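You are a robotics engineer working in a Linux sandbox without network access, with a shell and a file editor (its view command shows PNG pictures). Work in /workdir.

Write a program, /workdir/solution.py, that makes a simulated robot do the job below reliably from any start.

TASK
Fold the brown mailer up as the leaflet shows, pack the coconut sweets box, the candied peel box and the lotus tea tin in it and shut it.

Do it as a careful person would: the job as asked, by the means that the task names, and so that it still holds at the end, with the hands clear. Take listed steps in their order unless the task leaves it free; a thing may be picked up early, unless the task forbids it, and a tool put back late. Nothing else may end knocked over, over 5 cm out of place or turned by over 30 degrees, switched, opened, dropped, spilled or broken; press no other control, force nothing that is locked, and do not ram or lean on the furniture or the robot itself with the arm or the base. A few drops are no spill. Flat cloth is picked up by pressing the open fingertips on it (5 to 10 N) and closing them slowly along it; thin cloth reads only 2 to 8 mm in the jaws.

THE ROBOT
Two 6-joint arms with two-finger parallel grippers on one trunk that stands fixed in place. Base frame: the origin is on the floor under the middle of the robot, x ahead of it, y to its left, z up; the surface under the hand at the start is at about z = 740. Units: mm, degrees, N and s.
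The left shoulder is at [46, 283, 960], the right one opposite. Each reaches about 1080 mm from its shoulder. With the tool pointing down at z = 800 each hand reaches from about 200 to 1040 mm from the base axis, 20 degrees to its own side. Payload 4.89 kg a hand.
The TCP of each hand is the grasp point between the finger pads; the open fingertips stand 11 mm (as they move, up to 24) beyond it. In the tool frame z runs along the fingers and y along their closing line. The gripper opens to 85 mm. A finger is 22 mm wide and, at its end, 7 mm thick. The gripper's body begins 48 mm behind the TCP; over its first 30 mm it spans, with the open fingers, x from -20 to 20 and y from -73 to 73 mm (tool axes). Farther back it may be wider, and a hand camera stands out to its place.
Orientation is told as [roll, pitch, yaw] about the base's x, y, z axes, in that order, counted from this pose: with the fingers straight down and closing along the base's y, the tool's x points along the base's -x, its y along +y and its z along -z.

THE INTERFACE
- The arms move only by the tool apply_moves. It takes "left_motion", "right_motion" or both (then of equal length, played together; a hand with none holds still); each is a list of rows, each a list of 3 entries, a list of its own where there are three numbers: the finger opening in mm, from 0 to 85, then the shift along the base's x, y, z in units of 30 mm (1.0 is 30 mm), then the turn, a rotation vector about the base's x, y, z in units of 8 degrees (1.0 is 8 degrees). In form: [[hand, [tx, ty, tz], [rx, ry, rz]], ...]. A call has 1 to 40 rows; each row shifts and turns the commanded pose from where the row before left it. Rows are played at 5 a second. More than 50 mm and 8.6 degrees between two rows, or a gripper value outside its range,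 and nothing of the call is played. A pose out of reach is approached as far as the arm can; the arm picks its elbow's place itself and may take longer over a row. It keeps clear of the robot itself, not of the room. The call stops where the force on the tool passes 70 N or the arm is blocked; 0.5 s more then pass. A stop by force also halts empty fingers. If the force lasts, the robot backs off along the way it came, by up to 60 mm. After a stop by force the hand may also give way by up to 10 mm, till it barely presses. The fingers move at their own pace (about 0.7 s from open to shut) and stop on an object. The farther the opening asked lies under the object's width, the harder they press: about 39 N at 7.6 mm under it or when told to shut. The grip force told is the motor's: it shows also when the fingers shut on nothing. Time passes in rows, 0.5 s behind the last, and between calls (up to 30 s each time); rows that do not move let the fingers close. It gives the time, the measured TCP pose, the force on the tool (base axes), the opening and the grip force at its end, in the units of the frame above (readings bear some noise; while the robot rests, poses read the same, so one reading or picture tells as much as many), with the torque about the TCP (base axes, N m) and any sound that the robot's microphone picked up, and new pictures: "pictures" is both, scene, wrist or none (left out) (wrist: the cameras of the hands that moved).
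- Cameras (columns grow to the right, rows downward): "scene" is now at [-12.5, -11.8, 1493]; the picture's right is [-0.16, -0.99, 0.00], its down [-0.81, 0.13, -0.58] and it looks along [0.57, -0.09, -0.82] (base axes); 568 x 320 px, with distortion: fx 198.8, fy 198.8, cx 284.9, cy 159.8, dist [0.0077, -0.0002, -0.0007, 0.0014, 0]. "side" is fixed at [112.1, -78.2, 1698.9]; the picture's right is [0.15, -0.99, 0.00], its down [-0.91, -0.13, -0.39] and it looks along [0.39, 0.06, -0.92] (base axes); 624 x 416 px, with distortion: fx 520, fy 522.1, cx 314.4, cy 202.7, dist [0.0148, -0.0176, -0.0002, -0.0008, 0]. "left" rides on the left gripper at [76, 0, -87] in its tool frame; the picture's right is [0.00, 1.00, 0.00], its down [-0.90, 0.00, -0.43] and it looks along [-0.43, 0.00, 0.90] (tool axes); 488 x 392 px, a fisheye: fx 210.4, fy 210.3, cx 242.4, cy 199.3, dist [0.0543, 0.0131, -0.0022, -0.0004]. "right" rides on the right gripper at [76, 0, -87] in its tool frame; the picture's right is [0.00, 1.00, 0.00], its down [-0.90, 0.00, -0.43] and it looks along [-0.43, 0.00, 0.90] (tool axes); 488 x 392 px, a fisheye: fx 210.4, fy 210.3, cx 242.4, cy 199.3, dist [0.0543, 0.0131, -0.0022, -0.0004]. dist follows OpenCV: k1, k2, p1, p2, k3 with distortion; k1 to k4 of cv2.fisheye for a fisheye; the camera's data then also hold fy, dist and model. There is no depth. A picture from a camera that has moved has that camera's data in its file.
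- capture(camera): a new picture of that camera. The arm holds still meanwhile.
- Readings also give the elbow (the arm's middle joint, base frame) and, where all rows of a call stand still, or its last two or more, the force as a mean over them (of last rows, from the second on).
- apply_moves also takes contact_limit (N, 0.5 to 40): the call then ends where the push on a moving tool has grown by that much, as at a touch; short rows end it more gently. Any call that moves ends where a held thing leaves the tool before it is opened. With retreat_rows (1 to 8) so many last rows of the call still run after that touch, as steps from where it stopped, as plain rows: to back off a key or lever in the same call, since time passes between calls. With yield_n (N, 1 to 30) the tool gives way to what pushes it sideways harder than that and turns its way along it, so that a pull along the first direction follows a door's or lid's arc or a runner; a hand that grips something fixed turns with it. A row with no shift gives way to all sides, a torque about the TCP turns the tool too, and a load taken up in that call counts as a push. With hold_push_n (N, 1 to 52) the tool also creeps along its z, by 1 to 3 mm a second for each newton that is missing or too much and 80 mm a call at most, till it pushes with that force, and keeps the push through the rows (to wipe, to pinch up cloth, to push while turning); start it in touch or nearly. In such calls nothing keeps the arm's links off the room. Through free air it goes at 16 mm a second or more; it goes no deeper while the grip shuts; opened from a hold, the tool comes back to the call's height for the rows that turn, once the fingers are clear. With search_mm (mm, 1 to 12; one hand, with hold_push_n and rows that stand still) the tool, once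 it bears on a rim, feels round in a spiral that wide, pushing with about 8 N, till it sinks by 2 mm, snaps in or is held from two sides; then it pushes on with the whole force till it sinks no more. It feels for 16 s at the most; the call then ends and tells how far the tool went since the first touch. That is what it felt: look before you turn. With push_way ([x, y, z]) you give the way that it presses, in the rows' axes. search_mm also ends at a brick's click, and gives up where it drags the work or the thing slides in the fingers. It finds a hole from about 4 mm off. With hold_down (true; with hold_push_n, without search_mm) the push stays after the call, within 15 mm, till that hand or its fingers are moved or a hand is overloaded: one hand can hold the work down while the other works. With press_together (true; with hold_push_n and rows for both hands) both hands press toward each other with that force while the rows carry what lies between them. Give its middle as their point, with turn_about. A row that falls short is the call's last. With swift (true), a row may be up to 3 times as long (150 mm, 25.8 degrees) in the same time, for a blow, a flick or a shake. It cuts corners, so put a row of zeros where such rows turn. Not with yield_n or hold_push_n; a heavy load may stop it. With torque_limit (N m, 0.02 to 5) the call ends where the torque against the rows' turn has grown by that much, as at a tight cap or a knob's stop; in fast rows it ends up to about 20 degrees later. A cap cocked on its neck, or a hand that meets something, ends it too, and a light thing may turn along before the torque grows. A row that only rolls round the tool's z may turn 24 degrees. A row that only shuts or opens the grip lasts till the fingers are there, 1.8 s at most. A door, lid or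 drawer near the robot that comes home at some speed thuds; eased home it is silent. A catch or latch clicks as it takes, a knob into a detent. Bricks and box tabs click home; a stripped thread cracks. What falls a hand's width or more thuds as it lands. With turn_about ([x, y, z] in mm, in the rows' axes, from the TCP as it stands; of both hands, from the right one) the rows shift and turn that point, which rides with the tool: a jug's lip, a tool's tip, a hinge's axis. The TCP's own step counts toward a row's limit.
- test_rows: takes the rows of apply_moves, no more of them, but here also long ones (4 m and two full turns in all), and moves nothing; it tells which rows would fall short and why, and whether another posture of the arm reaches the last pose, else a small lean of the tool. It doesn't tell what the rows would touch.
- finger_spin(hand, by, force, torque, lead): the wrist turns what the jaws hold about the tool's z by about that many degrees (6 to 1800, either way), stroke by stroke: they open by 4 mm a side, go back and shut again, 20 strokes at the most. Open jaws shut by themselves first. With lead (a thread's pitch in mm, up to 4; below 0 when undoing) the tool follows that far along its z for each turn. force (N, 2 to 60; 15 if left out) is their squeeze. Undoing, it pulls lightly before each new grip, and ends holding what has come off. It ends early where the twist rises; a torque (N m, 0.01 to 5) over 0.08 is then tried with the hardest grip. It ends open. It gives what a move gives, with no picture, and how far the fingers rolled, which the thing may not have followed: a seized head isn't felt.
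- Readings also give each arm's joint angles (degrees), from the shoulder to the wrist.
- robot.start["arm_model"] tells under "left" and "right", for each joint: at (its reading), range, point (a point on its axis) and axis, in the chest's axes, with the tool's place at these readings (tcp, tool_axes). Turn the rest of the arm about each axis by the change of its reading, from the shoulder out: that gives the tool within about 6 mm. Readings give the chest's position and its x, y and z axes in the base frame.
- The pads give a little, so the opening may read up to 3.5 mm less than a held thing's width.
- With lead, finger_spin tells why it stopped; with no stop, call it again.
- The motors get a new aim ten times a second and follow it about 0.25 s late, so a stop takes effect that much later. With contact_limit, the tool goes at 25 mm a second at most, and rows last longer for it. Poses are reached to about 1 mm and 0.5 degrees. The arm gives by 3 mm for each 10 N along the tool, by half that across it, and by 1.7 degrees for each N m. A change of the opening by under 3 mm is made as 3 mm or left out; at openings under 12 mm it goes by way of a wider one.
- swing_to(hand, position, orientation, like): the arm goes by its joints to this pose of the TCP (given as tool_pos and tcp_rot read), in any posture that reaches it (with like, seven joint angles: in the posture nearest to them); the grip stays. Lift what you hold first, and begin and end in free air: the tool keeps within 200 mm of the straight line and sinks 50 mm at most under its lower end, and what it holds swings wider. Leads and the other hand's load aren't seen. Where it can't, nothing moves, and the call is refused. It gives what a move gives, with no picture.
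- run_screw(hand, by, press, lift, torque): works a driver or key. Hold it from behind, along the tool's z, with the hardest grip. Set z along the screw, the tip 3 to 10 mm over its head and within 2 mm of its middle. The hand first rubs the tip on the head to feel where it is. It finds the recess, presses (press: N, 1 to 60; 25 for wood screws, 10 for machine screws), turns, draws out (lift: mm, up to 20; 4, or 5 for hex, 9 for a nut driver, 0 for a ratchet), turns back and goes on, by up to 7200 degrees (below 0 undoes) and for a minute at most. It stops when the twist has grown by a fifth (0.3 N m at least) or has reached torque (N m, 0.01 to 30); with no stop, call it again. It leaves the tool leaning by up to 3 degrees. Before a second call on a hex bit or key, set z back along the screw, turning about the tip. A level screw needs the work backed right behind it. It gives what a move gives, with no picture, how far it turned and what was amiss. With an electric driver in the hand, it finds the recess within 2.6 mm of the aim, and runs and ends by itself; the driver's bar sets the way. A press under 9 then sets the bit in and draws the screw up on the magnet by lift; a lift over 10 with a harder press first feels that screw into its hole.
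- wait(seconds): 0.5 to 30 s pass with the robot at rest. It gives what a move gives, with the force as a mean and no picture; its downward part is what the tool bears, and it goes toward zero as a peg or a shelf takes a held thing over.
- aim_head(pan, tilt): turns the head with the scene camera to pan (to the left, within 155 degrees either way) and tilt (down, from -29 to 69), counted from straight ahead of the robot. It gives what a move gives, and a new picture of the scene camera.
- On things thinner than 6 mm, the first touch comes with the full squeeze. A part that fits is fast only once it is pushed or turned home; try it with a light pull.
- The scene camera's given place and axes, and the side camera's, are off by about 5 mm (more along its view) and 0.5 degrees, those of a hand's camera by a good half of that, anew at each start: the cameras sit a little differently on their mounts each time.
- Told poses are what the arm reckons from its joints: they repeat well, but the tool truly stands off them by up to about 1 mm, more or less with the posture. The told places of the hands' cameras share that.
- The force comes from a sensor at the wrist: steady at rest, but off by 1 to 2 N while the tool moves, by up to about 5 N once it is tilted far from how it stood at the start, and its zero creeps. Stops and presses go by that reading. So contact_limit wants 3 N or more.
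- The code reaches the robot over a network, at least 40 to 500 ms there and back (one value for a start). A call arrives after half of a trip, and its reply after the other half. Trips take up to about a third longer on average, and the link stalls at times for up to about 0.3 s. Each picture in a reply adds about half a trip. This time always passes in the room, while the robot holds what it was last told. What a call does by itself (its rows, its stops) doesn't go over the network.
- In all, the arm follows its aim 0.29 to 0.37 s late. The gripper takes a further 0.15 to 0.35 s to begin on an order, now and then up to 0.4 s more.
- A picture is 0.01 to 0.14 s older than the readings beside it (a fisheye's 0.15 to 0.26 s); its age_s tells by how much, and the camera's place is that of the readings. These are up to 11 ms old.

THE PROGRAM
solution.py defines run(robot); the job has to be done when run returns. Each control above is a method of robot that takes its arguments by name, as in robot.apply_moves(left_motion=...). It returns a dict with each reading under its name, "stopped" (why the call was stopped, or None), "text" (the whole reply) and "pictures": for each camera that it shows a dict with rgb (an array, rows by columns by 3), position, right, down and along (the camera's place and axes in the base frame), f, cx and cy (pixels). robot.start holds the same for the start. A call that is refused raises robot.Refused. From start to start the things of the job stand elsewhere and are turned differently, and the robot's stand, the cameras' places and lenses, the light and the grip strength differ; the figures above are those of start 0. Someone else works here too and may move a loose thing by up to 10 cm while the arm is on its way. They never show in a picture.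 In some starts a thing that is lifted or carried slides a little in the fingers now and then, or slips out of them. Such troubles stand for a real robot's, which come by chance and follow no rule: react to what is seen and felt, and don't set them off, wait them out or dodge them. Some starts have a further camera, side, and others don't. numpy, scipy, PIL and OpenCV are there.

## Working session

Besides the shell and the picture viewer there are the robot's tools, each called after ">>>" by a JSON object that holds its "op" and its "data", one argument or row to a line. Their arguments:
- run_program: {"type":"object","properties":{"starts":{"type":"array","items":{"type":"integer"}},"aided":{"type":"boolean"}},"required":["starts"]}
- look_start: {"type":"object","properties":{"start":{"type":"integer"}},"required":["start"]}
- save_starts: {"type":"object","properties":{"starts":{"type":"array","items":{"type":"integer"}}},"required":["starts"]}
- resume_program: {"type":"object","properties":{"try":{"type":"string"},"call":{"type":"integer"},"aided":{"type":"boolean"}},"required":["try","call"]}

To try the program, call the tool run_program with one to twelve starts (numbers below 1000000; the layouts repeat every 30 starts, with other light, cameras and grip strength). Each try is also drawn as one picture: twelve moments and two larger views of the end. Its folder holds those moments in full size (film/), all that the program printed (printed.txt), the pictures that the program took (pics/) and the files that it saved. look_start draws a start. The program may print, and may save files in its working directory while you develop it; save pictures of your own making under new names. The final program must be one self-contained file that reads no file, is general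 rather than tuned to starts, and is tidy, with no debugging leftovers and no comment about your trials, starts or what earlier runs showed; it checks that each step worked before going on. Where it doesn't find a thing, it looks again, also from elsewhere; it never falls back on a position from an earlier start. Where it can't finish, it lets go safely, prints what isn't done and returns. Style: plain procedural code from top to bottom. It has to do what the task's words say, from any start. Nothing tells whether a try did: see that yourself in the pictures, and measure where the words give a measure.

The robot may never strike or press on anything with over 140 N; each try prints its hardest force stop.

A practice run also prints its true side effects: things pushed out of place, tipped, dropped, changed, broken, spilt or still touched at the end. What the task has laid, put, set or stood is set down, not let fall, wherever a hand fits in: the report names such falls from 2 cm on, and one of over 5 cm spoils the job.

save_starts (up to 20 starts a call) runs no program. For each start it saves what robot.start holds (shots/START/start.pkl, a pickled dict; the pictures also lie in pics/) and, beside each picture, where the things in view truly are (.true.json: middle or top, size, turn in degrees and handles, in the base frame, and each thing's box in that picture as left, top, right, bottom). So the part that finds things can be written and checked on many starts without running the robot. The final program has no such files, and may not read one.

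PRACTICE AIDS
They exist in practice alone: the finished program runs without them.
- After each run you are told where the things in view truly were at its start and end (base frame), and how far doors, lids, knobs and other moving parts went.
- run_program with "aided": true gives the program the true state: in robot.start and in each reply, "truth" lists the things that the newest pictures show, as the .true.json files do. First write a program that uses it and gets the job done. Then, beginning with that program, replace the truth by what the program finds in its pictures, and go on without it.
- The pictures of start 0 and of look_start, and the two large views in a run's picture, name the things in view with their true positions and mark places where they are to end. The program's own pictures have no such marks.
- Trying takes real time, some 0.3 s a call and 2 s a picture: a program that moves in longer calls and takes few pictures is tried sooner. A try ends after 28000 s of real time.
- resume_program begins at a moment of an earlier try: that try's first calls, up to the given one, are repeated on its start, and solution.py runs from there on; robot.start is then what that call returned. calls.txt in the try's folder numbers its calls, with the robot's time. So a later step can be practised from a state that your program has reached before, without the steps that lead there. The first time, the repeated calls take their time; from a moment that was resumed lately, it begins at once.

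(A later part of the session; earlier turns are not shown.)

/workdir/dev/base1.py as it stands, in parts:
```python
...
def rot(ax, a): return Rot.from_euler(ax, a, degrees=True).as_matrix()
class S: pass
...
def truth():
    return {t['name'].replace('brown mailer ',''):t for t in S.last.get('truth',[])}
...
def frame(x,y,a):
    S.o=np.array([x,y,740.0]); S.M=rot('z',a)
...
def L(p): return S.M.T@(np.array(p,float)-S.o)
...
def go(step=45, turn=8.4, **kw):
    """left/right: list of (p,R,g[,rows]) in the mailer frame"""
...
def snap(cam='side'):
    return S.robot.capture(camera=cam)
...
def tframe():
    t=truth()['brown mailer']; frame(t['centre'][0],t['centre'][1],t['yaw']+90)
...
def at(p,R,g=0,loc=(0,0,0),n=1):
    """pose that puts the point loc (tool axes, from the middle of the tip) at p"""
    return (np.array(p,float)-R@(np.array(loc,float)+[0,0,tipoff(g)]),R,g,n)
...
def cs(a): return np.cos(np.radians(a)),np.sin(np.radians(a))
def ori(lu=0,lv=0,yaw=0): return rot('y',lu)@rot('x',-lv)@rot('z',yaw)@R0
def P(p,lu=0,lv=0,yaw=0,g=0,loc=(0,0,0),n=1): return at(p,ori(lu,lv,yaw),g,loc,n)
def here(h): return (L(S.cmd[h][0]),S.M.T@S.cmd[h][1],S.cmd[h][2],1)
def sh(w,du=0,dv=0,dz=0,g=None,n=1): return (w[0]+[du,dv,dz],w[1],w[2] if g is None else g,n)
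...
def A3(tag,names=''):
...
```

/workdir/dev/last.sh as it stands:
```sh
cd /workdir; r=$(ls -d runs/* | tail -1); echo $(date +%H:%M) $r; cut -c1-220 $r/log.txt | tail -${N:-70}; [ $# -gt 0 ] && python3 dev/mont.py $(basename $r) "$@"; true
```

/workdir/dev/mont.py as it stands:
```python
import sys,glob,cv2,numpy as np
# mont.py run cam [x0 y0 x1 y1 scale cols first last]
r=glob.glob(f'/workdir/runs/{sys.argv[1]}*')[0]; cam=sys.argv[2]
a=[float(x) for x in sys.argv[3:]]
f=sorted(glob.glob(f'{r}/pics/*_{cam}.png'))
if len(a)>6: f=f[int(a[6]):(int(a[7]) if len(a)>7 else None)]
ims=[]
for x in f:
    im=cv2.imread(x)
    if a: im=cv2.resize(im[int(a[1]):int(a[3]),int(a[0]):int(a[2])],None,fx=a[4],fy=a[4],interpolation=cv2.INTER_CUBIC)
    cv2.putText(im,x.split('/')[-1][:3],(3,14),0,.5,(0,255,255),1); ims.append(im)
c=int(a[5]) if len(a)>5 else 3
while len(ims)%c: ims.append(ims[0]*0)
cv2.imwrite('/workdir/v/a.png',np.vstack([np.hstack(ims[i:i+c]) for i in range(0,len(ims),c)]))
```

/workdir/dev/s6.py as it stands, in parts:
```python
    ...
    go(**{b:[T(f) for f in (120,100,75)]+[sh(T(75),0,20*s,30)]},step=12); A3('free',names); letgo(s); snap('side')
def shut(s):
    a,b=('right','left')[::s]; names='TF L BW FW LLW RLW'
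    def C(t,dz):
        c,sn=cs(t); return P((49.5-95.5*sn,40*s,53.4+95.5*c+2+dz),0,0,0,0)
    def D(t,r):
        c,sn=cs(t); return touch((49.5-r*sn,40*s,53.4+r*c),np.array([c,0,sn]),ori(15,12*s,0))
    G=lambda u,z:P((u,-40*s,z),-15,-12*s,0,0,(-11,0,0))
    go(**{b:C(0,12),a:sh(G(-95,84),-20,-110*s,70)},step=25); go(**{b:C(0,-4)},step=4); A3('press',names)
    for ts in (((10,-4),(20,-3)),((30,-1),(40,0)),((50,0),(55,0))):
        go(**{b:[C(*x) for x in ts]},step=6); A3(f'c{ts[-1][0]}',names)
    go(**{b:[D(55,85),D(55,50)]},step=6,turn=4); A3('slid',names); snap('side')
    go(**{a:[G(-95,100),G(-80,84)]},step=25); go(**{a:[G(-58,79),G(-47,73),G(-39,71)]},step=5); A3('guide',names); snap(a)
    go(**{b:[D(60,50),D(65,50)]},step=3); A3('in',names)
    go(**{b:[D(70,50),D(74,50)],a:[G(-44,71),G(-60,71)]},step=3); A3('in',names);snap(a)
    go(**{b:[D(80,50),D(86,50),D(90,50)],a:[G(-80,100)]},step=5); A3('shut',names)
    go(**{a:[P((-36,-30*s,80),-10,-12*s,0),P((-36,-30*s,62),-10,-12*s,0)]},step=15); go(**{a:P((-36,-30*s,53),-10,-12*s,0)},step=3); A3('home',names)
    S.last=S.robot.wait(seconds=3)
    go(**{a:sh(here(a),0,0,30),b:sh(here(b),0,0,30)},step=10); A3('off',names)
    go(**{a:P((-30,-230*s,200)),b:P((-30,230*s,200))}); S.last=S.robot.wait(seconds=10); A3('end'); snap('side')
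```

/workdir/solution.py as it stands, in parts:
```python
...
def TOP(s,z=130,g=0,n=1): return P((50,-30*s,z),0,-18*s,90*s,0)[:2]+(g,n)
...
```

```bash
cd /workdir
python3 - <<'E'
s=open('dev/s6.py').read()
s=s[:s.index('def shut')]
s+='''def shut(s):
    a,b=('right','left')[::s]; names='TF L BW FW LLW RLW'
    def C(t,dz,du=0):
        c,sn=cs(t); return P((49.5-95.5*sn+du,42*s,53.4+95.5*c+2+dz),0,15*s,0,0,(0,-7*s,0))
    G=lambda u,z:P((u,-42*s,z),-15,-18*s,0,0,(-11,0,0))
    go(**{b:C(0,12),a:sh(G(-95,84),-20,-110*s,70)},step=25); go(**{b:C(0,-3)},step=4); A3('press',names)
    for ts in (((10,-3),(20,-2)),((30,-1),(40,0)),((50,0),(55,0))):
        go(**{b:[C(*x) for x in ts]},step=6); A3(f'c{ts[-1][0]}',names)
    d=L(truth()['brown mailer']['centre'])[0]; print('drift',d)
    go(**{a:[G(-95+d,100),G(-80+d,84)]},step=25); go(**{a:[G(-58+d,79),G(-47+d,73),G(-39+d,71)]},step=5); A3('guide',names); snap(a)
    go(**{b:[C(60,0),C(65,0)]},step=3); A3('in',names)
    go(**{b:[C(70,0),C(74,0)],a:[G(-44+d,71),G(-60+d,71)]},step=3); A3('in',names);snap(a)
    go(**{b:[C(80,0),C(86,0)],a:[G(-80+d,100)]},step=5); A3('shut',names)
    go(**{b:[C(90,0),C(90,-3)]},step=2); A3('home',names)
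    S.last=S.robot.wait(seconds=3); A3('held',names)
    go(**{b:sh(here(b),0,0,30)},step=10); A3('off',names); snap(a)
    go(**{a:P((-30,-230*s,200)),b:P((-30,230*s,200))}); S.last=S.robot.wait(seconds=10); A3('end'); snap('side')
'''
open('dev/s6.py','w').write(s)
E
cat dev/base1.py dev/s[1-6].py > solution.py; cat >> solution.py <<'E'
def main(robot):
    frame(426,60,0); S.last=robot.wait(seconds=.5); tframe()
    shut(1)
E
```

```text
(no output)
```

>>> {"op": "resume_program", "data": {
  "try": "033_start0",
  "call": 165,
  "aided": true
}}

```text
start 0: the program ran to its end; ended at 441 s after 20 calls; force stops 0; side effects: none; picture: runs/034_start0/film.png
truly, at the start (base frame, mm): brown mailer middle [441.0, -40.0, 741.0], turned -87.0 degrees; coconut sweets box middle [439.0, 266.0, 751.0], turned -151.0 degrees; brown mailer inside top [445.0, -40.0, 743.0], turned -87.0 degrees; candied peel box middle [508.0, -287.0, 750.0], turned 49.0 degrees; lotus tea tin middle [658.0, -246.0, 752.0], turned 50.0 degrees; filter housing middle [601.0, -378.0, 807.0], turned -90.0 degrees; filter housing middle [496.0, -378.0, 807.0], turned -90.0 degrees; filter housing middle [391.0, -378.0, 807.0], turned -90.0 degrees; yellow end piece middle [571.0, -458.0, 747.0], turned -90.0 degrees; yellow end piece middle [481.0, -458.0, 747.0], turned -90.0 degrees; brown mailer left lid wing middle [585.0, 68.0, 741.0], turned to 0.0 degrees (shut 90.0, open 0.0); brown mailer left back ear middle [509.0, 74.0, 741.0], turned to 0.0 degrees (shut 90.0, open 0.0); yellow end piece middle [391.0, -458.0, 747.0], turned -90.0 degrees; leaflet middle [785.0, 15.0, 873.0], turned -90.0 degrees; brown mailer left inner wall middle [432.0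, 139.0, 741.0], turned to -0.0 degrees (shut 90.0, open 0.0); brown mailer right inner wall middle [449.0, -219.0, 741.0], turned to 0.0 degrees (shut 90.0, open 0.0)
truly, at the end (base frame, mm): brown mailer middle [454.0, 61.0, 741.0], turned -85.0 degrees; coconut sweets box middle [439.0, 266.0, 751.0], turned -151.0 degrees; brown mailer inside top [458.0, 61.0, 743.0], turned -85.0 degrees; candied peel box middle [508.0, -287.0, 750.0], turned 49.0 degrees; lotus tea tin middle [658.0, -246.0, 752.0], turned 50.0 degrees; brown mailer left lid wing middle [455.0, 142.0, 827.0], turned to 95.4 degrees (shut 90.0, open 0.0); brown mailer right lid wing middle [468.0, -19.0, 827.0], turned to 91.5 degrees (shut 90.0, open 0.0); brown mailer left wall top middle [446.0, 151.0, 795.0], turned to 80.1 degrees (shut 90.0, open 0.0); brown mailer right wall top middle [461.0, -29.0, 795.0], turned to 81.8 degrees (shut 90.0, open 0.0); brown mailer left outer wall middle [446.0, 154.0, 768.0], turned to 89.6 degrees (shut 90.0, open 0.0); brown mailer left inner wall middle [447.0, 147.0, 770.0], turned to 99.0 degrees (shut 90.0, open 0.0); brown mailer tuck flap middle [433.0, 59.0, 871.0], turned to 75.2 degrees (shut 90.0, open 0.0); brown mailer right outer wall middle [462.0, -32.0, 768.0], turned to 89.5 degrees (shut 90.0, open 0.0); drip plate middle [393.0, 401.0, 747.0], turned -90.0 degrees; filter housing middle [391.0, -378.0, 807.0], turned -90.0 degrees; brown mailer right inner wall middle [461.0, -25.0, 770.0], turned to 97.3 degrees (shut 90.0, open 0.0)
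truly, parts that move: brown mailer left lid wing turns from 90 (shut) to 0 (open) degrees: 0 at the start, -7.8 to 161.9 on the way, 95.4 at the end; brown mailer left back ear turns from 90 (shut) to 0 (open) degrees: 0 at the start, 0 to 0 on the way, 0 at the end; brown mailer left inner wall turns from 90 (shut) to 0 (open) degrees: -0 at the start, -0 to 99 on the way, 99 at the end; brown mailer right inner wall turns from 90 (shut) to 0 (open) degrees: 0 at the start, 0 to 97.8 on the way, 97.3 at the end; brown mailer right lid wing turns from 90 (shut) to 0 (open) degrees: 8.3 at the start, 8.3 to 158.1 on the way, 91.5 at the end; brown mailer right wall top turns from 90 (shut) to 0 (open) degrees: 81.3 at the start, 81.3 to 81.8 on the way, 81.8 at the end; brown mailer left wall top turns from 90 (shut) to 0 (open) degrees: 80.2 at the start, 80.1 to 80.2 on the way, 80.1 at the end; brown mailer right outer wall turns from 90 (shut) to 0 (open) degrees: 89.5 at the start, 89.5 to 89.5 on the way, 89.5 at the end
```

```bash
cd /workdir && sh dev/last.sh right 0 0 488 392 1 3 -3
```

```text
13:31 runs/034_start0
[press] t=404 lF[0,0,10] rF[-1,0,1] TF=94 L=-1 BW=89 FW=90 LLW=95 RLW=92 M[0,0,3] a3 tilt1
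[c20] t=406 lF[-1,0,14] rF[-1,0,0] TF=86 L=13 BW=91 FW=90 LLW=95 RLW=92 M[0,0,1] a3 tilt0
[c40] t=408 lF[0,-2,6] rF[-1,0,0] TF=77 L=38 BW=91 FW=90 LLW=95 RLW=92 M[7,0,2] a2 tilt0
[c55] t=409 lF[1,-1,3] rF[-1,0,0] TF=75 L=54 BW=91 FW=90 LLW=95 RLW=92 M[8,1,1] a2 tilt0
drift 8.041372234279535
[guide] t=414 lF[0,0,2] rF[-1,0,0] TF=82 L=46 BW=91 FW=90 LLW=95 RLW=92 M[20,6,1] a6 tilt0
[in] t=416 lF[0,0,2] rF[-1,0,0] TF=86 L=47 FW=90 LLW=95 RLW=92 M[23,6,1] a5 tilt0
[in] t=419 lF[0,0,1] rF[-1,0,0] TF=75 L=28 FW=90 LLW=95 RLW=92 M[24,6,1] a5 tilt0
[shut] t=422 lF[1,0,1] rF[-1,0,0] TF=75 L=28 BW=91 FW=90 LLW=95 RLW=92 M[24,6,1] a5 tilt0
[home] t=424 lF[0,0,1] rF[-1,0,0] TF=75 L=28 BW=91 FW=90 LLW=95 RLW=92 M[24,6,1] a5 tilt0
[held] t=427 lF[0,0,1] rF[-1,0,1] TF=75 L=28 BW=91 FW=90 LLW=95 RLW=92 M[24,6,1] a5 tilt0
[off] t=429 lF[0,-1,0] rF[-1,0,0] TF=75 L=28 BW=91 FW=90 LLW=95 RLW=92 M[24,6,1] a5 tilt0
[end] t=441 lF[0,-1,1] rF[0,0,0] LIW=99 LLW=95 LOW=90 LWT=80 RIW=97 RLW=92 ROW=90 RWT=82 TF=75 M[24,6,1] a5 tilt0
```

```bash
cd /workdir && cat > dev/s6.py <<'E'
def pitched(w,a,o):
    Q=rot('y',-a); o=np.array(o,float)
    return (o+Q@(w[0]-o),Q@w[1],w[2],1)
def touch(p,n,R):
    m=R.T@n; return at(np.array(p,float)+n*(1.4+11*abs(m[0])+7*abs(m[1])),R,0)
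def SW(s,g=0,n=1): return P((-18,-89.3*s,33),-20,0,0,9)[:2]+(g,n)
def tuck(s):
    """s: side of the hand that works"""
    a,b=('right','left')[::s]; names='TF L BW LLW RLW'
    K=(49.5,0,149)
    grip=TOP(-s,z=161)
    go(**{b:[P((0,170*s,240),0,0,-45*s,34),sh(grip,0,15*s,50,g=34)],a:[P((-50,-170*s,140),-10,0,0,34),sh(SW(s,34),-16,0,45)]})
    go(**{a:SW(s,34)},step=20); go(**{a:SW(s,3,2)}); A3(f'side {S.last[a+"_finger_gap"]}',names)
    go(**{b:sh(grip,g=34)},step=25); go(**{b:sh(grip,n=2)}); A3(f'pinch {S.last[b+"_finger_gap"]}',names)
    go(**{b:[sh(pitched(grip,x,K),x*.25,0,-x*x*.0003) for x in (10,20,30,40,50,55)]},turn=4); A3('pitched',names)
    S.last=S.robot.wait(seconds=3)
    go(**{b:[pitched(grip,x,K) for x in (45,38)]},turn=4); w=here(b); go(**{b:sh(w,g=30,n=2)})
    w=here(b); go(**{b:[sh(w,*(-55*w[1][:,2])),P((20,60*s,235),0,15*s,-45*s,0)]},step=25); A3('let',names)
    def T(f,r=34):
        c,sn=cs(f); n=np.array([c,0,sn])
        return touch(np.array([49.5-r*sn,25*s,149+r*c]),n,ori(np.clip(90-f,-35,25),12*s,0))
    go(**{b:[sh(T(25),10,0,35),T(25)]},step=25)
    for fs in ((35,45,60),(75,90),(105,120),(135,140)):
        go(**{b:[T(f) for f in fs]},step=6); A3(f't{fs[-1]}',names)
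    S.last=S.robot.wait(seconds=3); A3('held',names)
    go(**{b:[T(f) for f in (120,100,75)]+[sh(T(75),0,20*s,30)]},step=12); A3('free',names)
    def J(g,z,n=1): return P((52-max(g,6)/2,25*s,z),0,15*s,-90*s,g,n=n)
    go(**{b:[J(36,195),J(36,168)]},step=25)
    for g,z in ((36,150),(36,135),(36,122),(26,118),(16,118),(10,118),(5,118)):
        go(**{b:J(g,z,3)},step=6); A3(f'j{g},{z} {S.last[b+"_finger_gap"]} {S.last[b+"_grip_force"]}',names)
    S.last=S.robot.wait(seconds=8); A3('held',names)
    go(**{b:[J(20,118,2),J(36,118,3),J(44,125,2),J(44,160),J(44,190)]},step=12); A3('free',names)
    go(**{a:SW(s,34,2)}); go(**{a:[sh(SW(s,34),-16,0,45),P((-50,-170*s,140),-10,0,0,0)]},step=25); A3('off',names); snap('side')
def shut(s):
    a,b=('right','left')[::s]; names='TF L BW FW LLW RLW'
    def C(t,dz,du=0):
        c,sn=cs(t); return P((49.5-95.5*sn+du,42*s,53.4+95.5*c+2+dz),0,15*s,0,0,(0,-7*s,0))
    def D(t,r,dz=0):
        c,sn=cs(t); return P((57.5-r*sn+1.4*c,-42*s,53.4+r*c+1.4*sn+dz),0,-15*s,0,0,(-11,7*s,0))
    go(**{b:C(0,35)}); go(**{b:C(0,12)},step=25); go(**{b:C(0,-3)},step=4); A3('press',names)
    for ts in (((10,-3),(20,-2)),((30,-1),(40,0)),((50,0),(55,0))):
        go(**{b:[C(*x) for x in ts]},step=6); A3(f'c{ts[-1][0]}',names)
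    go(**{a:[sh(D(55,65,60),0,-60*s,0),D(55,65,20)]},step=30); go(**{a:D(57,65)},step=5); A3('second',names)
    go(**{b:sh(here(b),-10,30*s,30)},step=15); A3('first off',names)
    for t in (62,68,74,80,86,90):
        go(**{a:D(t,65)},step=4); A3(f'd{t}',names)
    go(**{a:D(90,65,-3)},step=2); A3('home',names)
    S.last=S.robot.wait(seconds=3); A3('held',names)
    go(**{a:sh(here(a),0,0,30)},step=10); A3('off',names); snap(a)
    go(**{a:P((-30,-230*s,200)),b:P((-30,230*s,200))}); S.last=S.robot.wait(seconds=10); A3('end'); snap('side')
E
cat dev/base1.py dev/s[1-6].py > solution.py; cat >> solution.py <<'E'
def main(robot):
    frame(426,60,0)
    tuck(1); shut(1)
E
```

```text
(no output)
```

>>> {"op": "resume_program", "data": {
  "try": "033_start0",
  "call": 147,
  "aided": true
}}

```text
start 0: the program ran to its end; ended at 465 s after 52 calls; force stops 0; side effects: none; picture: runs/035_start0/film.png
truly, at the start (base frame, mm): brown mailer middle [441.0, -40.0, 741.0], turned -87.0 degrees; coconut sweets box middle [439.0, 266.0, 751.0], turned -151.0 degrees; brown mailer inside top [445.0, -40.0, 743.0], turned -87.0 degrees; candied peel box middle [508.0, -287.0, 750.0], turned 49.0 degrees; lotus tea tin middle [658.0, -246.0, 752.0], turned 50.0 degrees; filter housing middle [601.0, -378.0, 807.0], turned -90.0 degrees; filter housing middle [496.0, -378.0, 807.0], turned -90.0 degrees; filter housing middle [391.0, -378.0, 807.0], turned -90.0 degrees; yellow end piece middle [571.0, -458.0, 747.0], turned -90.0 degrees; yellow end piece middle [481.0, -458.0, 747.0], turned -90.0 degrees; brown mailer left lid wing middle [585.0, 68.0, 741.0], turned to 0.0 degrees (shut 90.0, open 0.0); brown mailer left back ear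 middle [509.0, 74.0, 741.0], turned to 0.0 degrees (shut 90.0, open 0.0); yellow end piece middle [391.0, -458.0, 747.0], turned -90.0 degrees; leaflet middle [785.0, 15.0, 873.0], turned -90.0 degrees; brown mailer left inner wall middle [432.0, 139.0, 741.0], turned to -0.0 degrees (shut 90.0, open 0.0); brown mailer right inner wall middle [449.0, -219.0, 741.0], turned to 0.0 degrees (shut 90.0, open 0.0)
truly, at the end (base frame, mm): brown mailer middle [340.0, 108.0, 741.0], turned -61.0 degrees; coconut sweets box middle [439.0, 266.0, 751.0], turned -151.0 degrees; brown mailer inside top [344.0, 110.0, 743.0], turned -61.0 degrees; candied peel box middle [508.0, -287.0, 750.0], turned 49.0 degrees; brown mailer left lid wing middle [317.0, 187.0, 836.0], turned to 95.3 degrees (shut 90.0, open 0.0); brown mailer tuck flap middle [348.0, 112.0, 903.0], turned to 28.3 degrees (shut 90.0, open 0.0); brown mailer lid middle [372.0, 125.0, 840.0], turned to 14.4 degrees (shut 90.0, open 0.0); brown mailer left wall top middle [297.0, 187.0, 795.0], turned to 80.2 degrees (shut 90.0, open 0.0); brown mailer left inner wall middle [299.0, 184.0, 770.0], turned to 98.9 degrees (shut 90.0, open 0.0); brown mailer left outer wall middle [295.0, 190.0, 768.0], turned to 89.5 degrees (shut 90.0, open 0.0); drip plate middle [393.0, 401.0, 747.0], turned -90.0 degrees; brown mailer right lid wing middle [395.0, 46.0, 836.0], turned to 93.1 degrees (shut 90.0, open 0.0); brown mailer back wall middle [383.0, 132.0, 768.0], turned to 90.6 degrees (shut 90.0, open 0.0); filter housing middle [391.0, -378.0, 807.0], turned -90.0 degrees; domed lid middle [283.0, 388.0, 758.0], turned -90.0 degrees; brown mailer right wall top middle [384.0, 29.0, 795.0], turned to 81.5 degrees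 (shut 90.0, open 0.0)
truly, parts that move: brown mailer left lid wing turns from 90 (shut) to 0 (open) degrees: 0 at the start, -7.8 to 161.9 on the way, 95.3 at the end; brown mailer left back ear turns from 90 (shut) to 0 (open) degrees: 0 at the start, 0 to 0 on the way, 0 at the end; brown mailer left inner wall turns from 90 (shut) to 0 (open) degrees: -0 at the start, -0 to 99 on the way, 98.9 at the end; brown mailer right inner wall turns from 90 (shut) to 0 (open) degrees: 0 at the start, 0 to 99.3 on the way, 97.6 at the end; brown mailer right lid wing turns from 90 (shut) to 0 (open) degrees: 8.3 at the start, 8.3 to 158.1 on the way, 93.1 at the end; brown mailer right wall top turns from 90 (shut) to 0 (open) degrees: 81.3 at the start, 81.1 to 81.7 on the way, 81.5 at the end; brown mailer left wall top turns from 90 (shut) to 0 (open) degrees: 80.2 at the start, 80.2 to 80.2 on the way, 80.2 at the end; brown mailer right outer wall turns from 90 (shut) to 0 (open) degrees: 89.5 at the start, 89.5 to 90 on the way, 89.5 at the end
```

```bash
cd /workdir && sh dev/last.sh side 130 60 560 400 1.5 2 -2
```

```text
13:35 runs/035_start0
[side 9.7] t=360 lF[0,0,0] rF[0,0,0] TF=0 L=0 BW=90 LLW=96 RLW=93 M[-1,0,2] a0 tilt0
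[pinch 2.8] t=363 lF[0,-1,1] rF[1,0,0] TF=1 L=-0 BW=90 LLW=96 RLW=93 M[-1,0,2] a0 tilt0
[pitched] t=368 lF[-1,1,0] rF[3,1,1] TF=61 L=-4 BW=88 LLW=96 RLW=93 M[1,0,2] a0 tilt0
[let] t=378 lF[-1,0,0] rF[0,0,0] TF=32 L=1 BW=89 LLW=96 RLW=93 M[-1,0,2] a0 tilt0
[t60] t=382 lF[0,-2,3] rF[0,0,0] TF=36 L=7 BW=91 LLW=96 RLW=93 M[-1,0,2] a0 tilt0
[t90] t=384 lF[4,-2,12] rF[-1,-1,0] TF=42 L=14 BW=92 LLW=96 RLW=93 M[-1,0,1] a0 tilt0
[t120] t=385 lF[4,0,4] rF[-2,-2,2] TF=24 L=28 BW=90 LLW=96 RLW=93 M[-1,1,2] a0 tilt0
[t140] t=387 lF[4,1,7] rF[-2,0,2] TF=23 L=28 BW=90 LLW=96 RLW=93 M[-1,1,2] a0 tilt0
[held] t=390 lF[4,0,6] rF[-2,0,2] TF=23 L=28 BW=90 LLW=96 RLW=93 M[-1,1,2] a0 tilt0
[free] t=393 lF[-1,-1,0] rF[-1,0,4] TF=24 L=28 BW=90 LLW=96 RLW=93 M[-2,1,3] a0 tilt1
[j36,150 36.0 0.0] t=398 lF[0,-1,1] rF[-1,0,4] TF=25 L=27 BW=91 LLW=96 RLW=93 M[-1,1,3] a0 tilt1
[j36,135 36.0 0.7] t=400 lF[0,-1,6] rF[-1,0,3] TF=26 L=27 BW=91 LLW=96 RLW=93 M[-1,1,2] a0 tilt1
[j36,122 37.7 6.9] t=401 lF[-6,-2,29] rF[1,0,0] TF=18 L=30 BW=90 LLW=96 RLW=93 M[-1,1,2] a0 tilt0
[j26,118 25.6 0.1] t=402 lF[0,-1,0] rF[0,0,4] TF=23 L=29 BW=90 LLW=96 RLW=93 M[-1,1,3] a0 tilt1
[j16,118 15.5 0.1] t=404 lF[0,0,1] rF[0,0,4] TF=24 L=28 BW=90 LLW=96 RLW=93 M[-1,1,3] a0 tilt1
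[j10,118 9.2 0.1] t=405 lF[0,-1,0] rF[0,0,4] TF=25 L=28 BW=90 LLW=96 RLW=93 M[-1,1,3] a0 tilt1
[j5,118 5.2 0.1] t=407 lF[0,-1,1] rF[0,0,4] TF=25 L=28 BW=90 LLW=96 RLW=93 M[-1,1,3] a0 tilt1
[held] t=416 lF[0,0,1] rF[-1,0,4] TF=27 L=27 BW=90 LLW=96 RLW=93 M[-1,1,3] a0 tilt1
[free] t=419 lF[0,-1,0] rF[-2,1,4] TF=27 L=27 BW=91 LLW=96 RLW=93 M[-3,2,2] a1 tilt1
[off] t=423 lF[0,0,0] rF[0,0,0] TF=28 L=13 BW=91 LLW=96 RLW=93 M[-4,3,1] a2 tilt0
[press] t=428 lF[0,-1,1] rF[0,0,0] TF=28 L=13 BW=91 LLW=96 RLW=93 M[-4,3,1] a2 tilt0
[c20] t=430 lF[0,-1,1] rF[0,0,1] TF=28 L=14 BW=91 LLW=96 RLW=93 M[-15,3,1] a6 tilt0
[c40] t=432 lF[1,0,1] rF[0,0,0] TF=28 L=15 BW=91 FW=90 LLW=95 RLW=93 M[-40,1,1] a16 tilt0
[c55] t=434 lF[0,-1,1] rF[0,0,1] TF=28 L=15 BW=91 FW=90 LLW=95 RLW=93 M[-57,-3,1] a22 tilt0
[second] t=438 lF[1,0,1] rF[-1,0,0] TF=28 L=15 BW=91 FW=90 LLW=95 RLW=93 M[-74,31,1] a29 tilt0
[first off] t=439 lF[1,-1,0] rF[-1,0,0] TF=28 L=14 BW=91 FW=90 LLW=95 RLW=93 M[-75,31,1] a29 tilt0
[d62] t=440 lF[0,-1,0] rF[-1,-1,0] TF=28 L=15 BW=91 FW=90 LLW=95 RLW=93 M[-77,34,1] a29 tilt0
[d68] t=442 lF[0,-1,0] rF[0,-1,1] TF=28 L=15 BW=91 FW=90 LLW=95 RLW=93 M[-79,36,1] a28 tilt0
[d74] t=443 lF[0,-1,0] rF[0,0,0] TF=28 L=15 BW=91 FW=90 LLW=95 RLW=93 M[-82,40,1] a28 tilt0
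[d80] t=444 lF[0,-1,0] rF[0,0,1] TF=28 L=14 BW=91 FW=90 LLW=95 RLW=93 M[-84,42,1] a28 tilt0
[d86] t=445 lF[0,-1,0] rF[0,-1,1] TF=28 L=14 BW=91 FW=90 LLW=95 RLW=93 M[-85,45,1] a29 tilt0
[d90] t=446 lF[0,-1,1] rF[-1,0,1] TF=28 L=14 BW=91 FW=90 LLW=95 RLW=93 M[-86,47,1] a29 tilt0
[home] t=447 lF[0,-1,0] rF[-1,0,0] TF=28 L=14 BW=91 FW=90 LLW=95 RLW=93 M[-86,48,1] a29 tilt0
[held] t=451 lF[0,-1,0] rF[-1,-1,0] TF=28 L=14 BW=91 FW=90 LLW=95 RLW=93 M[-86,48,1] a29 tilt0
[off] t=452 lF[0,-1,0] rF[0,0,0] TF=28 L=14 BW=91 FW=90 LLW=95 RLW=93 M[-86,48,1] a29 tilt0
[end] t=465 lF[1,0,0] rF[0,0,0] BW=91 L=14 LIW=99 LLW=95 LOW=90 LWT=80 RLW=93 TF=28 M[-86,48,1] a29 tilt0
```

```bash
cd /workdir && python3 - <<'E'
s=open('dev/s6.py').read()
s=s.replace('''    def J(g,z,n=1)''','''    flat(s)
    go(**{a:SW(s,34,2)}); go(**{a:[sh(SW(s,34),-16,0,45),P((-50,-170*s,140),-10,0,0,0)]},step=25); A3('off',names); snap('side')
def flat(s):
    a,b=('right','left')[::s]; names='TF L BW LLW RLW'
    def J(g,z,n=1)''')
i=s.rindex("    go(**{a:SW(s,34,2)});"); j=s.index('def shut')
s=s[:i]+s[j:]
open('dev/s6.py','w').write(s)
E
cat dev/base1.py dev/s[1-6].py > solution.py; cat >> solution.py <<'E'
def main(robot):
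    frame(426,60,0); S.last=robot.wait(seconds=.5); tframe()
    go(right=P((-50,-200,170),0,0,0,0))
    flat(1); tframe(); snap('side'); shut(1)
E
```

```text
(no output)
```

>>> {"op": "resume_program", "data": {
  "try": "033_start0",
  "call": 165,
  "aided": true
}}

```text
start 0: the program ran to its end; ended at 475 s after 36 calls; force stops 3, the hardest at 76 N; side effects: none; picture: runs/036_start0/film.png
truly, at the start (base frame, mm): brown mailer middle [441.0, -40.0, 741.0], turned -87.0 degrees; coconut sweets box middle [439.0, 266.0, 751.0], turned -151.0 degrees; brown mailer inside top [445.0, -40.0, 743.0], turned -87.0 degrees; candied peel box middle [508.0, -287.0, 750.0], turned 49.0 degrees; lotus tea tin middle [658.0, -246.0, 752.0], turned 50.0 degrees; filter housing middle [601.0, -378.0, 807.0], turned -90.0 degrees; filter housing middle [496.0, -378.0, 807.0], turned -90.0 degrees; filter housing middle [391.0, -378.0, 807.0], turned -90.0 degrees; yellow end piece middle [571.0, -458.0, 747.0], turned -90.0 degrees; yellow end piece middle [481.0, -458.0, 747.0], turned -90.0 degrees; brown mailer left lid wing middle [585.0, 68.0, 741.0], turned to 0.0 degrees (shut 90.0, open 0.0); brown mailer left back ear middle [509.0, 74.0, 741.0], turned to 0.0 degrees (shut 90.0, open 0.0); yellow end piece middle [391.0, -458.0, 747.0], turned -90.0 degrees; leaflet middle [785.0, 15.0, 873.0], turned -90.0 degrees; brown mailer left inner wall middle [432.0, 139.0, 741.0], turned to -0.0 degrees (shut 90.0, open 0.0); brown mailer right inner wall middle [449.0, -219.0, 741.0], turned to 0.0 degrees (shut 90.0, open 0.0)
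truly, at the end (base frame, mm): brown mailer middle [418.0, 55.0, 741.0], turned -94.0 degrees; coconut sweets box middle [439.0, 266.0, 751.0], turned -151.0 degrees; brown mailer inside top [422.0, 55.0, 743.0], turned -94.0 degrees; candied peel box middle [508.0, -287.0, 750.0], turned 49.0 degrees; lotus tea tin middle [658.0, -246.0, 752.0], turned 50.0 degrees; brown mailer right lid wing middle [416.0, -27.0, 820.0], turned to 91.5 degrees (shut 90.0, open 0.0); brown mailer left lid wing middle [427.0, 135.0, 820.0], turned to 95.4 degrees (shut 90.0, open 0.0); brown mailer right wall top middle [412.0, -35.0, 795.0], turned to 81.8 degrees (shut 90.0, open 0.0); brown mailer left wall top middle [424.0, 145.0, 795.0], turned to 80.1 degrees (shut 90.0, open 0.0); brown mailer right outer wall middle [411.0, -38.0, 768.0], turned to 89.5 degrees (shut 90.0, open 0.0); brown mailer right inner wall middle [412.0, -31.0, 770.0], turned to 97.3 degrees (shut 90.0, open 0.0); brown mailer left outer wall middle [424.0, 148.0, 768.0], turned to 89.5 degrees (shut 90.0, open 0.0); brown mailer left front ear middle [395.0, 147.0, 767.0], turned to 89.4 degrees (shut 90.0, open 0.0); brown mailer left inner wall middle [423.0, 141.0, 770.0], turned to 99.0 degrees (shut 90.0, open 0.0); filter housing middle [391.0, -378.0, 807.0], turned -90.0 degrees; drip plate middle [393.0, 401.0, 747.0], turned -90.0 degrees
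truly, parts that move: brown mailer left lid wing turns from 90 (shut) to 0 (open) degrees: 0 at the start, 0 to 95.4 on the way, 95.4 at the end; brown mailer left back ear turns from 90 (shut) to 0 (open) degrees: 0 at the start, 0 to 0 on the way, 0 at the end; brown mailer left inner wall turns from 90 (shut) to 0 (open) degrees: -0 at the start, -0 to 99 on the way, 99 at the end; brown mailer right inner wall turns from 90 (shut) to 0 (open) degrees: 0 at the start, 0 to 97.4 on the way, 97.3 at the end; brown mailer tuck flap turns from 90 (shut) to 0 (open) degrees: 75.1 at the start, 75.1 to 172 on the way, 97.7 at the end; brown mailer right wall top turns from 90 (shut) to 0 (open) degrees: 81.7 at the start, 81.7 to 81.8 on the way, 81.8 at the end; brown mailer right lid wing turns from 90 (shut) to 0 (open) degrees: 91.5 at the start, 91.5 to 91.5 on the way, 91.5 at the end; brown mailer right outer wall turns from 90 (shut) to 0 (open) degrees: 89.5 at the start, 89.5 to 89.5 on the way, 89.5 at the end
```

```bash
cd /workdir && sh dev/last.sh side 130 60 560 400 1.5 2 -2
```

```text
13:39 runs/036_start0
[j36,150 36.0 0.1] t=407 lF[0,-1,5] rF[0,0,0] TF=93 L=-1 BW=89 LLW=95 RLW=92 M[0,0,2] a3 tilt1
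[j36,135 36.0 0.7] t=408 lF[0,-1,4] rF[0,0,0] TF=118 L=7 BW=90 LLW=95 RLW=92 M[0,0,1] a3 tilt0
[j36,122 36.0 1.1] t=410 lF[-1,-1,5] rF[0,0,0] TF=133 L=5 BW=90 LLW=95 RLW=92 M[1,0,1] a2 tilt0
[j26,118 26.5 1.0] t=411 lF[-1,0,4] rF[0,0,0] TF=143 L=3 BW=90 LLW=95 RLW=92 M[2,0,3] a2 tilt2
STOP stopped in row 3 (left hand): the held thing left the tool; 
[j16,118 15.5 3.2] t=413 lF[0,0,1] rF[-1,0,0] TF=158 L=0 BW=90 LLW=95 RLW=92 M[1,1,2] a2 tilt1
[j10,118 9.9 3.0] t=415 lF[0,-1,1] rF[0,-1,0] TF=167 L=0 BW=90 LLW=95 RLW=92 M[3,1,2] a2 tilt0
[j5,118 7.1 12.4] t=416 lF[0,0,0] rF[0,0,0] TF=172 L=0 BW=90 LLW=95 RLW=92 M[3,1,2] a2 tilt0
[held] t=425 lF[0,-1,1] rF[0,-1,0] TF=172 L=0 BW=90 LLW=95 RLW=92 M[3,1,1] a2 tilt0
[free] t=428 lF[0,-1,0] rF[0,0,0] TF=104 L=1 BW=90 LLW=95 RLW=92 M[2,1,1] a2 tilt0
[press] t=434 lF[0,0,10] rF[0,-1,0] TF=104 L=1 BW=90 FW=90 LLW=95 RLW=92 M[0,0,2] a2 tilt0
[c20] t=436 lF[1,0,7] rF[0,-1,0] TF=104 L=19 BW=92 FW=90 LLW=95 RLW=92 M[0,0,1] a2 tilt0
[c40] t=438 lF[1,-1,4] rF[0,0,0] TF=104 L=39 BW=92 FW=90 LLW=95 RLW=92 M[0,0,2] a2 tilt0
[c55] t=440 lF[0,-1,3] rF[0,-1,0] TF=103 L=55 BW=92 FW=90 LLW=95 RLW=92 M[0,0,2] a2 tilt0
[second] t=444 lF[0,0,1] rF[-1,-1,10] TF=103 L=60 FW=90 LLW=95 RLW=92 M[0,1,1] a2 tilt0
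[first off] t=445 lF[1,-1,0] rF[1,1,11] TF=103 L=60 BW=91 FW=90 LLW=95 RLW=92 M[0,1,1] a2 tilt0
[d62] t=446 lF[1,-1,0] rF[4,-1,20] TF=100 L=60 BW=91 FW=87 LLW=95 RLW=92 M[-1,1,1] a2 tilt0
[d68] t=447 lF[1,-1,0] rF[9,-1,29] TF=95 L=61 BW=92 FW=83 LLW=95 RLW=92 M[-1,1,2] a2 tilt0
[d74] t=448 lF[1,-1,0] rF[10,-3,42] TF=94 L=62 BW=91 FW=82 LLW=95 RLW=92 M[-1,1,1] a2 tilt0
[d80] t=450 lF[1,-1,0] rF[12,-5,56] TF=92 L=63 BW=90 FW=81 LLW=95 RLW=92 M[-1,1,1] a2 tilt0
STOP stopped in row 2 (right hand): the force on the tool passed 
[d86] t=451 lF[0,-1,1] rF[-1,-2,6] TF=90 L=64 BW=89 FW=81 LLW=95 RLW=92 M[-1,1,1] a2 tilt0
STOP stopped in row 10 (right hand): the force on the tool passed
[d90] t=453 lF[0,-1,0] rF[-1,-1,7] TF=88 L=66 BW=88 FW=81 LLW=95 RLW=92 M[-2,1,1] a1 tilt0
STOP stopped in row 19 (right hand): the force on the tool passed
[home] t=458 lF[0,-1,0] rF[-1,-1,6] TF=88 L=66 BW=88 FW=81 LLW=95 RLW=92 M[-2,1,1] a1 tilt0
[held] t=461 lF[0,0,0] rF[-1,-1,8] TF=97 L=63 BW=89 FW=88 LLW=95 RLW=92 M[-2,1,1] a1 tilt0
[off] t=463 lF[1,0,1] rF[-1,0,0] TF=98 L=38 BW=90 LLW=95 RLW=92 M[-14,0,1] a-4 tilt0
[end] t=475 lF[0,0,1] rF[0,0,0] LFE=89 LIW=99 LLW=95 LOW=90 LWT=80 RIW=97 RLW=92 ROW=90 RWT=82 M[-14,0,1] a-4 tilt0
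```

```bash
cd /workdir && python3 - <<'E'
s=open('dev/s6.py').read()
s=s[:s.index('def shut')]
s+='''def shut(s):
    a,b=('right','left')[::s]; names='TF L BW FW LLW RLW'
    def C(t,dz,du=4):
        c,sn=cs(t); return P((49.5-95.5*sn+du,42*s,53.4+95.5*c+2+dz),0,15*s,0,0,(0,-7*s,0))
    G=lambda u,z:P((u,-42*s,z),-15,-18*s,0,0,(-11,0,0))
    go(**{b:C(0,35),a:sh(G(-95,84),-20,-110*s,70)}); go(**{b:C(0,12)},step=25); go(**{b:C(0,-3)},step=4); A3('press',names)
    for ts in (((10,-3),(20,-2)),((30,-1),(40,0)),((50,0),(55,0))):
        go(**{b:[C(*x) for x in ts]},step=6); A3(f'c{ts[-1][0]}',names)
    go(**{a:[G(-95,100),G(-60,78)]},step=25); go(**{a:[G(-35,78)]},step=5); A3('guide',names); snap(a)
    go(**{b:[C(60,0),C(66,0)],a:[G(-36,77),G(-39,74)]},step=3); A3('in',names)
    go(**{a:[G(-60,74),G(-80,100)]},step=8); A3('in',names);snap(a)
    for t in (72,78,84,88,90):
        go(**{b:C(t,0)},step=3); A3(f'c{t}',names)
    go(**{b:C(90,-4)},step=2); A3('home',names)
    S.last=S.robot.wait(seconds=3); A3('held',names)
    go(**{b:sh(here(b),0,0,30)},step=10); A3('off',names); snap(a)
    go(**{a:P((-30,-230*s,200)),b:P((-30,230*s,200))}); S.last=S.robot.wait(seconds=10); A3('end'); snap('side')
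'''
open('dev/s6.py','w').write(s)
E
cat dev/base1.py dev/s[1-6].py > solution.py; cat >> solution.py <<'E'
def main(robot):
    frame(426,60,0); S.last=robot.wait(seconds=.5); tframe()
    shut(1)
E
sed -n '164,182p' runs/036_start0/calls.txt | tr '\n' '|'
```

```text
164 395.9 s apply_moves|165 398.2 s apply_moves|166 399.3 s wait|167 402.2 s apply_moves|168 405.6 s apply_moves|169 406.9 s apply_moves|170 408.3 s apply_moves|171 409.7 s apply_moves|172 411.0 s apply_moves|173 412.3 s apply_moves|174 413.3 s apply_moves|175 414.6 s apply_moves|176 416.4 s apply_moves|177 424.9 s wait|178 428.3 s apply_moves|179 428.4 s capture|180 431.4 s apply_moves|181 432.4 s apply_moves|182 433.9 s apply_moves|
```

>>> {"op": "resume_program", "data": {
  "try": "036_start0",
  "call": 178,
  "aided": true
}}

```text
start 0: the program ran to its end; ended at 477 s after 25 calls; force stops 1, the hardest at 72 N; side effects: none; picture: runs/037_start0/film.png
truly, at the start (base frame, mm): brown mailer middle [441.0, -40.0, 741.0], turned -87.0 degrees; coconut sweets box middle [439.0, 266.0, 751.0], turned -151.0 degrees; brown mailer inside top [445.0, -40.0, 743.0], turned -87.0 degrees; candied peel box middle [508.0, -287.0, 750.0], turned 49.0 degrees; lotus tea tin middle [658.0, -246.0, 752.0], turned 50.0 degrees; filter housing middle [601.0, -378.0, 807.0], turned -90.0 degrees; filter housing middle [496.0, -378.0, 807.0], turned -90.0 degrees; filter housing middle [391.0, -378.0, 807.0], turned -90.0 degrees; yellow end piece middle [571.0, -458.0, 747.0], turned -90.0 degrees; yellow end piece middle [481.0, -458.0, 747.0], turned -90.0 degrees; brown mailer left lid wing middle [585.0, 68.0, 741.0], turned to 0.0 degrees (shut 90.0, open 0.0);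 brown mailer left back ear middle [509.0, 74.0, 741.0], turned to 0.0 degrees (shut 90.0, open 0.0); yellow end piece middle [391.0, -458.0, 747.0], turned -90.0 degrees; leaflet middle [785.0, 15.0, 873.0], turned -90.0 degrees; brown mailer left inner wall middle [432.0, 139.0, 741.0], turned to -0.0 degrees (shut 90.0, open 0.0); brown mailer right inner wall middle [449.0, -219.0, 741.0], turned to 0.0 degrees (shut 90.0, open 0.0)
truly, at the end (base frame, mm): brown mailer middle [430.0, 75.0, 741.0], turned -86.0 degrees; coconut sweets box middle [439.0, 266.0, 751.0], turned -151.0 degrees; brown mailer inside top [434.0, 75.0, 743.0], turned -86.0 degrees; candied peel box middle [508.0, -287.0, 750.0], turned 49.0 degrees; lotus tea tin middle [658.0, -246.0, 752.0], turned 50.0 degrees; brown mailer left lid wing middle [423.0, 155.0, 808.0], turned to 95.3 degrees (shut 90.0, open 0.0); brown mailer left wall top middle [424.0, 165.0, 795.0], turned to 78.9 degrees (shut 90.0, open 0.0); brown mailer left outer wall middle [424.0, 168.0, 768.0], turned to 89.6 degrees (shut 90.0, open 0.0); brown mailer right lid wing middle [433.0, -6.0, 808.0], turned to 91.5 degrees (shut 90.0, open 0.0); brown mailer left inner wall middle [424.0, 161.0, 770.0], turned to 100.2 degrees (shut 90.0, open 0.0); brown mailer right wall top middle [435.0, -15.0, 795.0], turned to 79.4 degrees (shut 90.0, open 0.0); brown mailer tuck flap middle [383.0, 72.0, 839.0], turned to 70.1 degrees (shut 90.0, open 0.0); drip plate middle [393.0, 401.0, 747.0], turned -90.0 degrees; filter housing middle [391.0, -378.0, 807.0], turned -90.0 degrees; brown mailer right outer wall middle [436.0, -18.0, 768.0], turned to 89.6 degrees (shut 90.0, open 0.0); brown mailer right inner wall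 middle [435.0, -11.0, 770.0], turned to 99.7 degrees (shut 90.0, open 0.0)
truly, parts that move: brown mailer left lid wing turns from 90 (shut) to 0 (open) degrees: 0 at the start, 0 to 95.4 on the way, 95.3 at the end; brown mailer left back ear turns from 90 (shut) to 0 (open) degrees: 0 at the start, 0 to 0 on the way, 0 at the end; brown mailer left inner wall turns from 90 (shut) to 0 (open) degrees: -0 at the start, -0 to 100.2 on the way, 100.2 at the end; brown mailer right inner wall turns from 90 (shut) to 0 (open) degrees: 0 at the start, 0 to 99.7 on the way, 99.7 at the end; brown mailer tuck flap turns from 90 (shut) to 0 (open) degrees: 75.1 at the start, 39 to 172 on the way, 70.1 at the end; brown mailer right wall top turns from 90 (shut) to 0 (open) degrees: 81.7 at the start, 79.4 to 81.9 on the way, 79.4 at the end; brown mailer right lid wing turns from 90 (shut) to 0 (open) degrees: 91.5 at the start, 91.5 to 91.5 on the way, 91.5 at the end; brown mailer right outer wall turns from 90 (shut) to 0 (open) degrees: 89.5 at the start, 89.5 to 89.6 on the way, 89.6 at the end
```

```bash
cd /workdir && sh dev/last.sh right 0 0 488 392 1 3 -3
```

```text
13:41 runs/037_start0
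[press] t=435 lF[0,0,10] rF[-1,0,0] TF=104 L=1 BW=90 FW=90 LLW=95 RLW=92 M[0,0,2] a2 tilt0
[c20] t=437 lF[0,2,7] rF[-1,0,0] TF=104 L=19 BW=92 FW=90 LLW=95 RLW=92 M[0,0,1] a2 tilt0
[c40] t=439 lF[1,-1,3] rF[-1,0,0] TF=104 L=39 BW=92 FW=90 LLW=95 RLW=92 M[0,0,2] a2 tilt0
[c55] t=440 lF[1,0,3] rF[-1,0,0] TF=103 L=54 BW=92 FW=90 LLW=95 RLW=92 M[0,2,1] a2 tilt0
[guide] t=445 lF[1,-1,2] rF[-2,0,0] TF=105 L=55 FW=90 LLW=95 RLW=92 M[5,5,1] a4 tilt0
[in] t=447 lF[3,0,19] rF[-1,0,0] TF=100 L=61 FW=87 LLW=95 RLW=92 M[5,6,2] a4 tilt1
[in] t=449 lF[3,0,19] rF[-1,0,0] TF=100 L=61 BW=91 FW=86 LLW=95 RLW=92 M[5,6,2] a4 tilt1
[c72] t=451 lF[4,0,34] rF[-1,0,1] TF=89 L=66 BW=88 FW=82 LLW=95 RLW=92 M[5,6,4] a4 tilt3
[c78] t=452 lF[6,3,52] rF[-1,0,1] TF=80 L=74 BW=82 FW=81 LLW=95 RLW=92 M[4,5,6] a5 tilt6
STOP stopped in row 4 (left hand): the force on the tool passed i
[c84] t=454 lF[1,0,2] rF[-1,0,0] TF=80 L=69 BW=88 FW=80 LLW=95 RLW=92 M[4,5,1] a5 tilt0
[c88] t=457 lF[1,-1,11] rF[-1,0,0] TF=60 L=85 BW=92 FW=92 LLW=95 RLW=92 M[5,9,3] a4 tilt2
[c90] t=458 lF[2,0,16] rF[-1,0,0] TF=52 L=86 BW=92 FW=92 LLW=95 RLW=92 M[5,9,3] a4 tilt1
[home] t=460 lF[1,0,24] rF[-1,0,0] TF=45 L=86 BW=92 FW=92 LLW=95 RLW=92 M[5,9,2] a4 tilt1
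[held] t=463 lF[2,0,23] rF[-1,0,0] TF=39 L=86 BW=92 FW=92 LLW=95 RLW=92 M[5,9,2] a4 tilt1
[off] t=465 lF[1,0,1] rF[-1,0,0] TF=70 L=74 BW=91 FW=91 LLW=95 RLW=92 M[2,9,3] a5 tilt2
[end] t=477 lF[1,-1,0] rF[0,0,1] LIW=100 LLW=95 LOW=90 LWT=79 RIW=100 RLW=92 ROW=90 RWT=79 TF=70 M[-1,20,1] a4 tilt0
```

View /workdir/v/a.png

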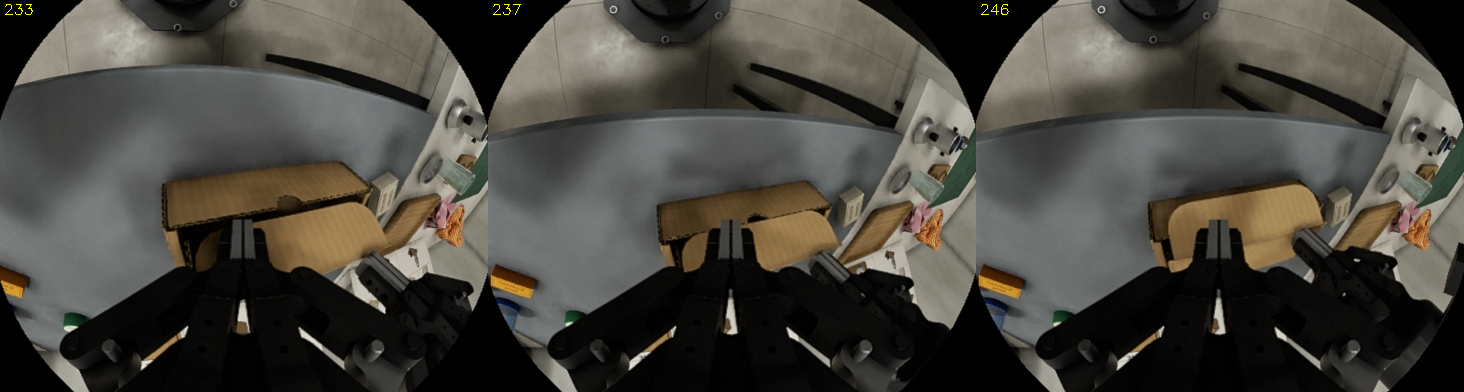

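```bash
cd /workdir && python3 - <<'E'
s=open('dev/s6.py').read()
s=s[:s.index('def shut')]
s+='''def shut(s):
    a,b=('right','left')[::s]; names='TF L BW FW LLW RLW'
    def Q(t,g,pitch,dn=0,n=1,r=64):
        """rear fingertip's inner edge on the lid at angle t"""
        c,sn=cs(t); return P((49.5-r*sn+(1.4+dn)*c,0,53.4+r*c+(1.4+dn)*sn),-pitch,0,-90*s,g,(0,s*g/2,0),n)
    print(Q(0,60,0)[0])
    w=Q(0,66,-38,3)
    go(**{b:sh(w,*(-60*w[1][:,2]))}); go(**{b:w},step=15); A3('at',names)
    for g in (52,42,36,31):
        go(**{b:Q(0,g,-38,0,2)}); A3(f'g{g} {S.last[b+"_finger_gap"]} {S.last[b+"_grip_force"]}',names)
    snap('side')
    for ts in ((10,20),(30,40),(50,55),(60,),(64,),(68,)):
        go(**{b:[Q(t,31,t-38) for t in ts]},step=6,turn=4); A3(f'q{ts[-1]}',names)
    snap(b)
    go(**{b:[Q(69,35,20),Q(70,40,10),Q(71,52,0),Q(72,64,0)]},turn=4); A3('rel',names)
    for t in (78,84,88,90):
        go(**{b:Q(t,64,0)},step=3); A3(f'c{t}',names)
    go(**{b:Q(90,64,0,-4)},step=2); A3('home',names)
    S.last=S.robot.wait(seconds=3); A3('held',names)
    go(**{b:sh(here(b),0,0,30)},step=10); A3('off',names); snap(b)
    go(**{a:P((-30,-230*s,200)),b:P((-30,230*s,200))}); S.last=S.robot.wait(seconds=10); A3('end'); snap('side')
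'''
open('dev/s6.py','w').write(s)
E
cat dev/base1.py dev/s[1-6].py > solution.py; cat >> solution.py <<'E'
def main(robot):
    frame(426,60,0); S.last=robot.wait(seconds=.5); tframe()
    shut(1)
E
python3 -c "
exec(open('dev/base1.py').read())
print(ori(0,0,-90), ori(30,0,0)[:,2])"
```

```text
[[-2.22044605e-16  1.00000000e+00  0.00000000e+00]
 [ 1.00000000e+00  2.22044605e-16  0.00000000e+00]
 [ 0.00000000e+00  0.00000000e+00 -1.00000000e+00]] [-0.5        0.        -0.8660254]
```

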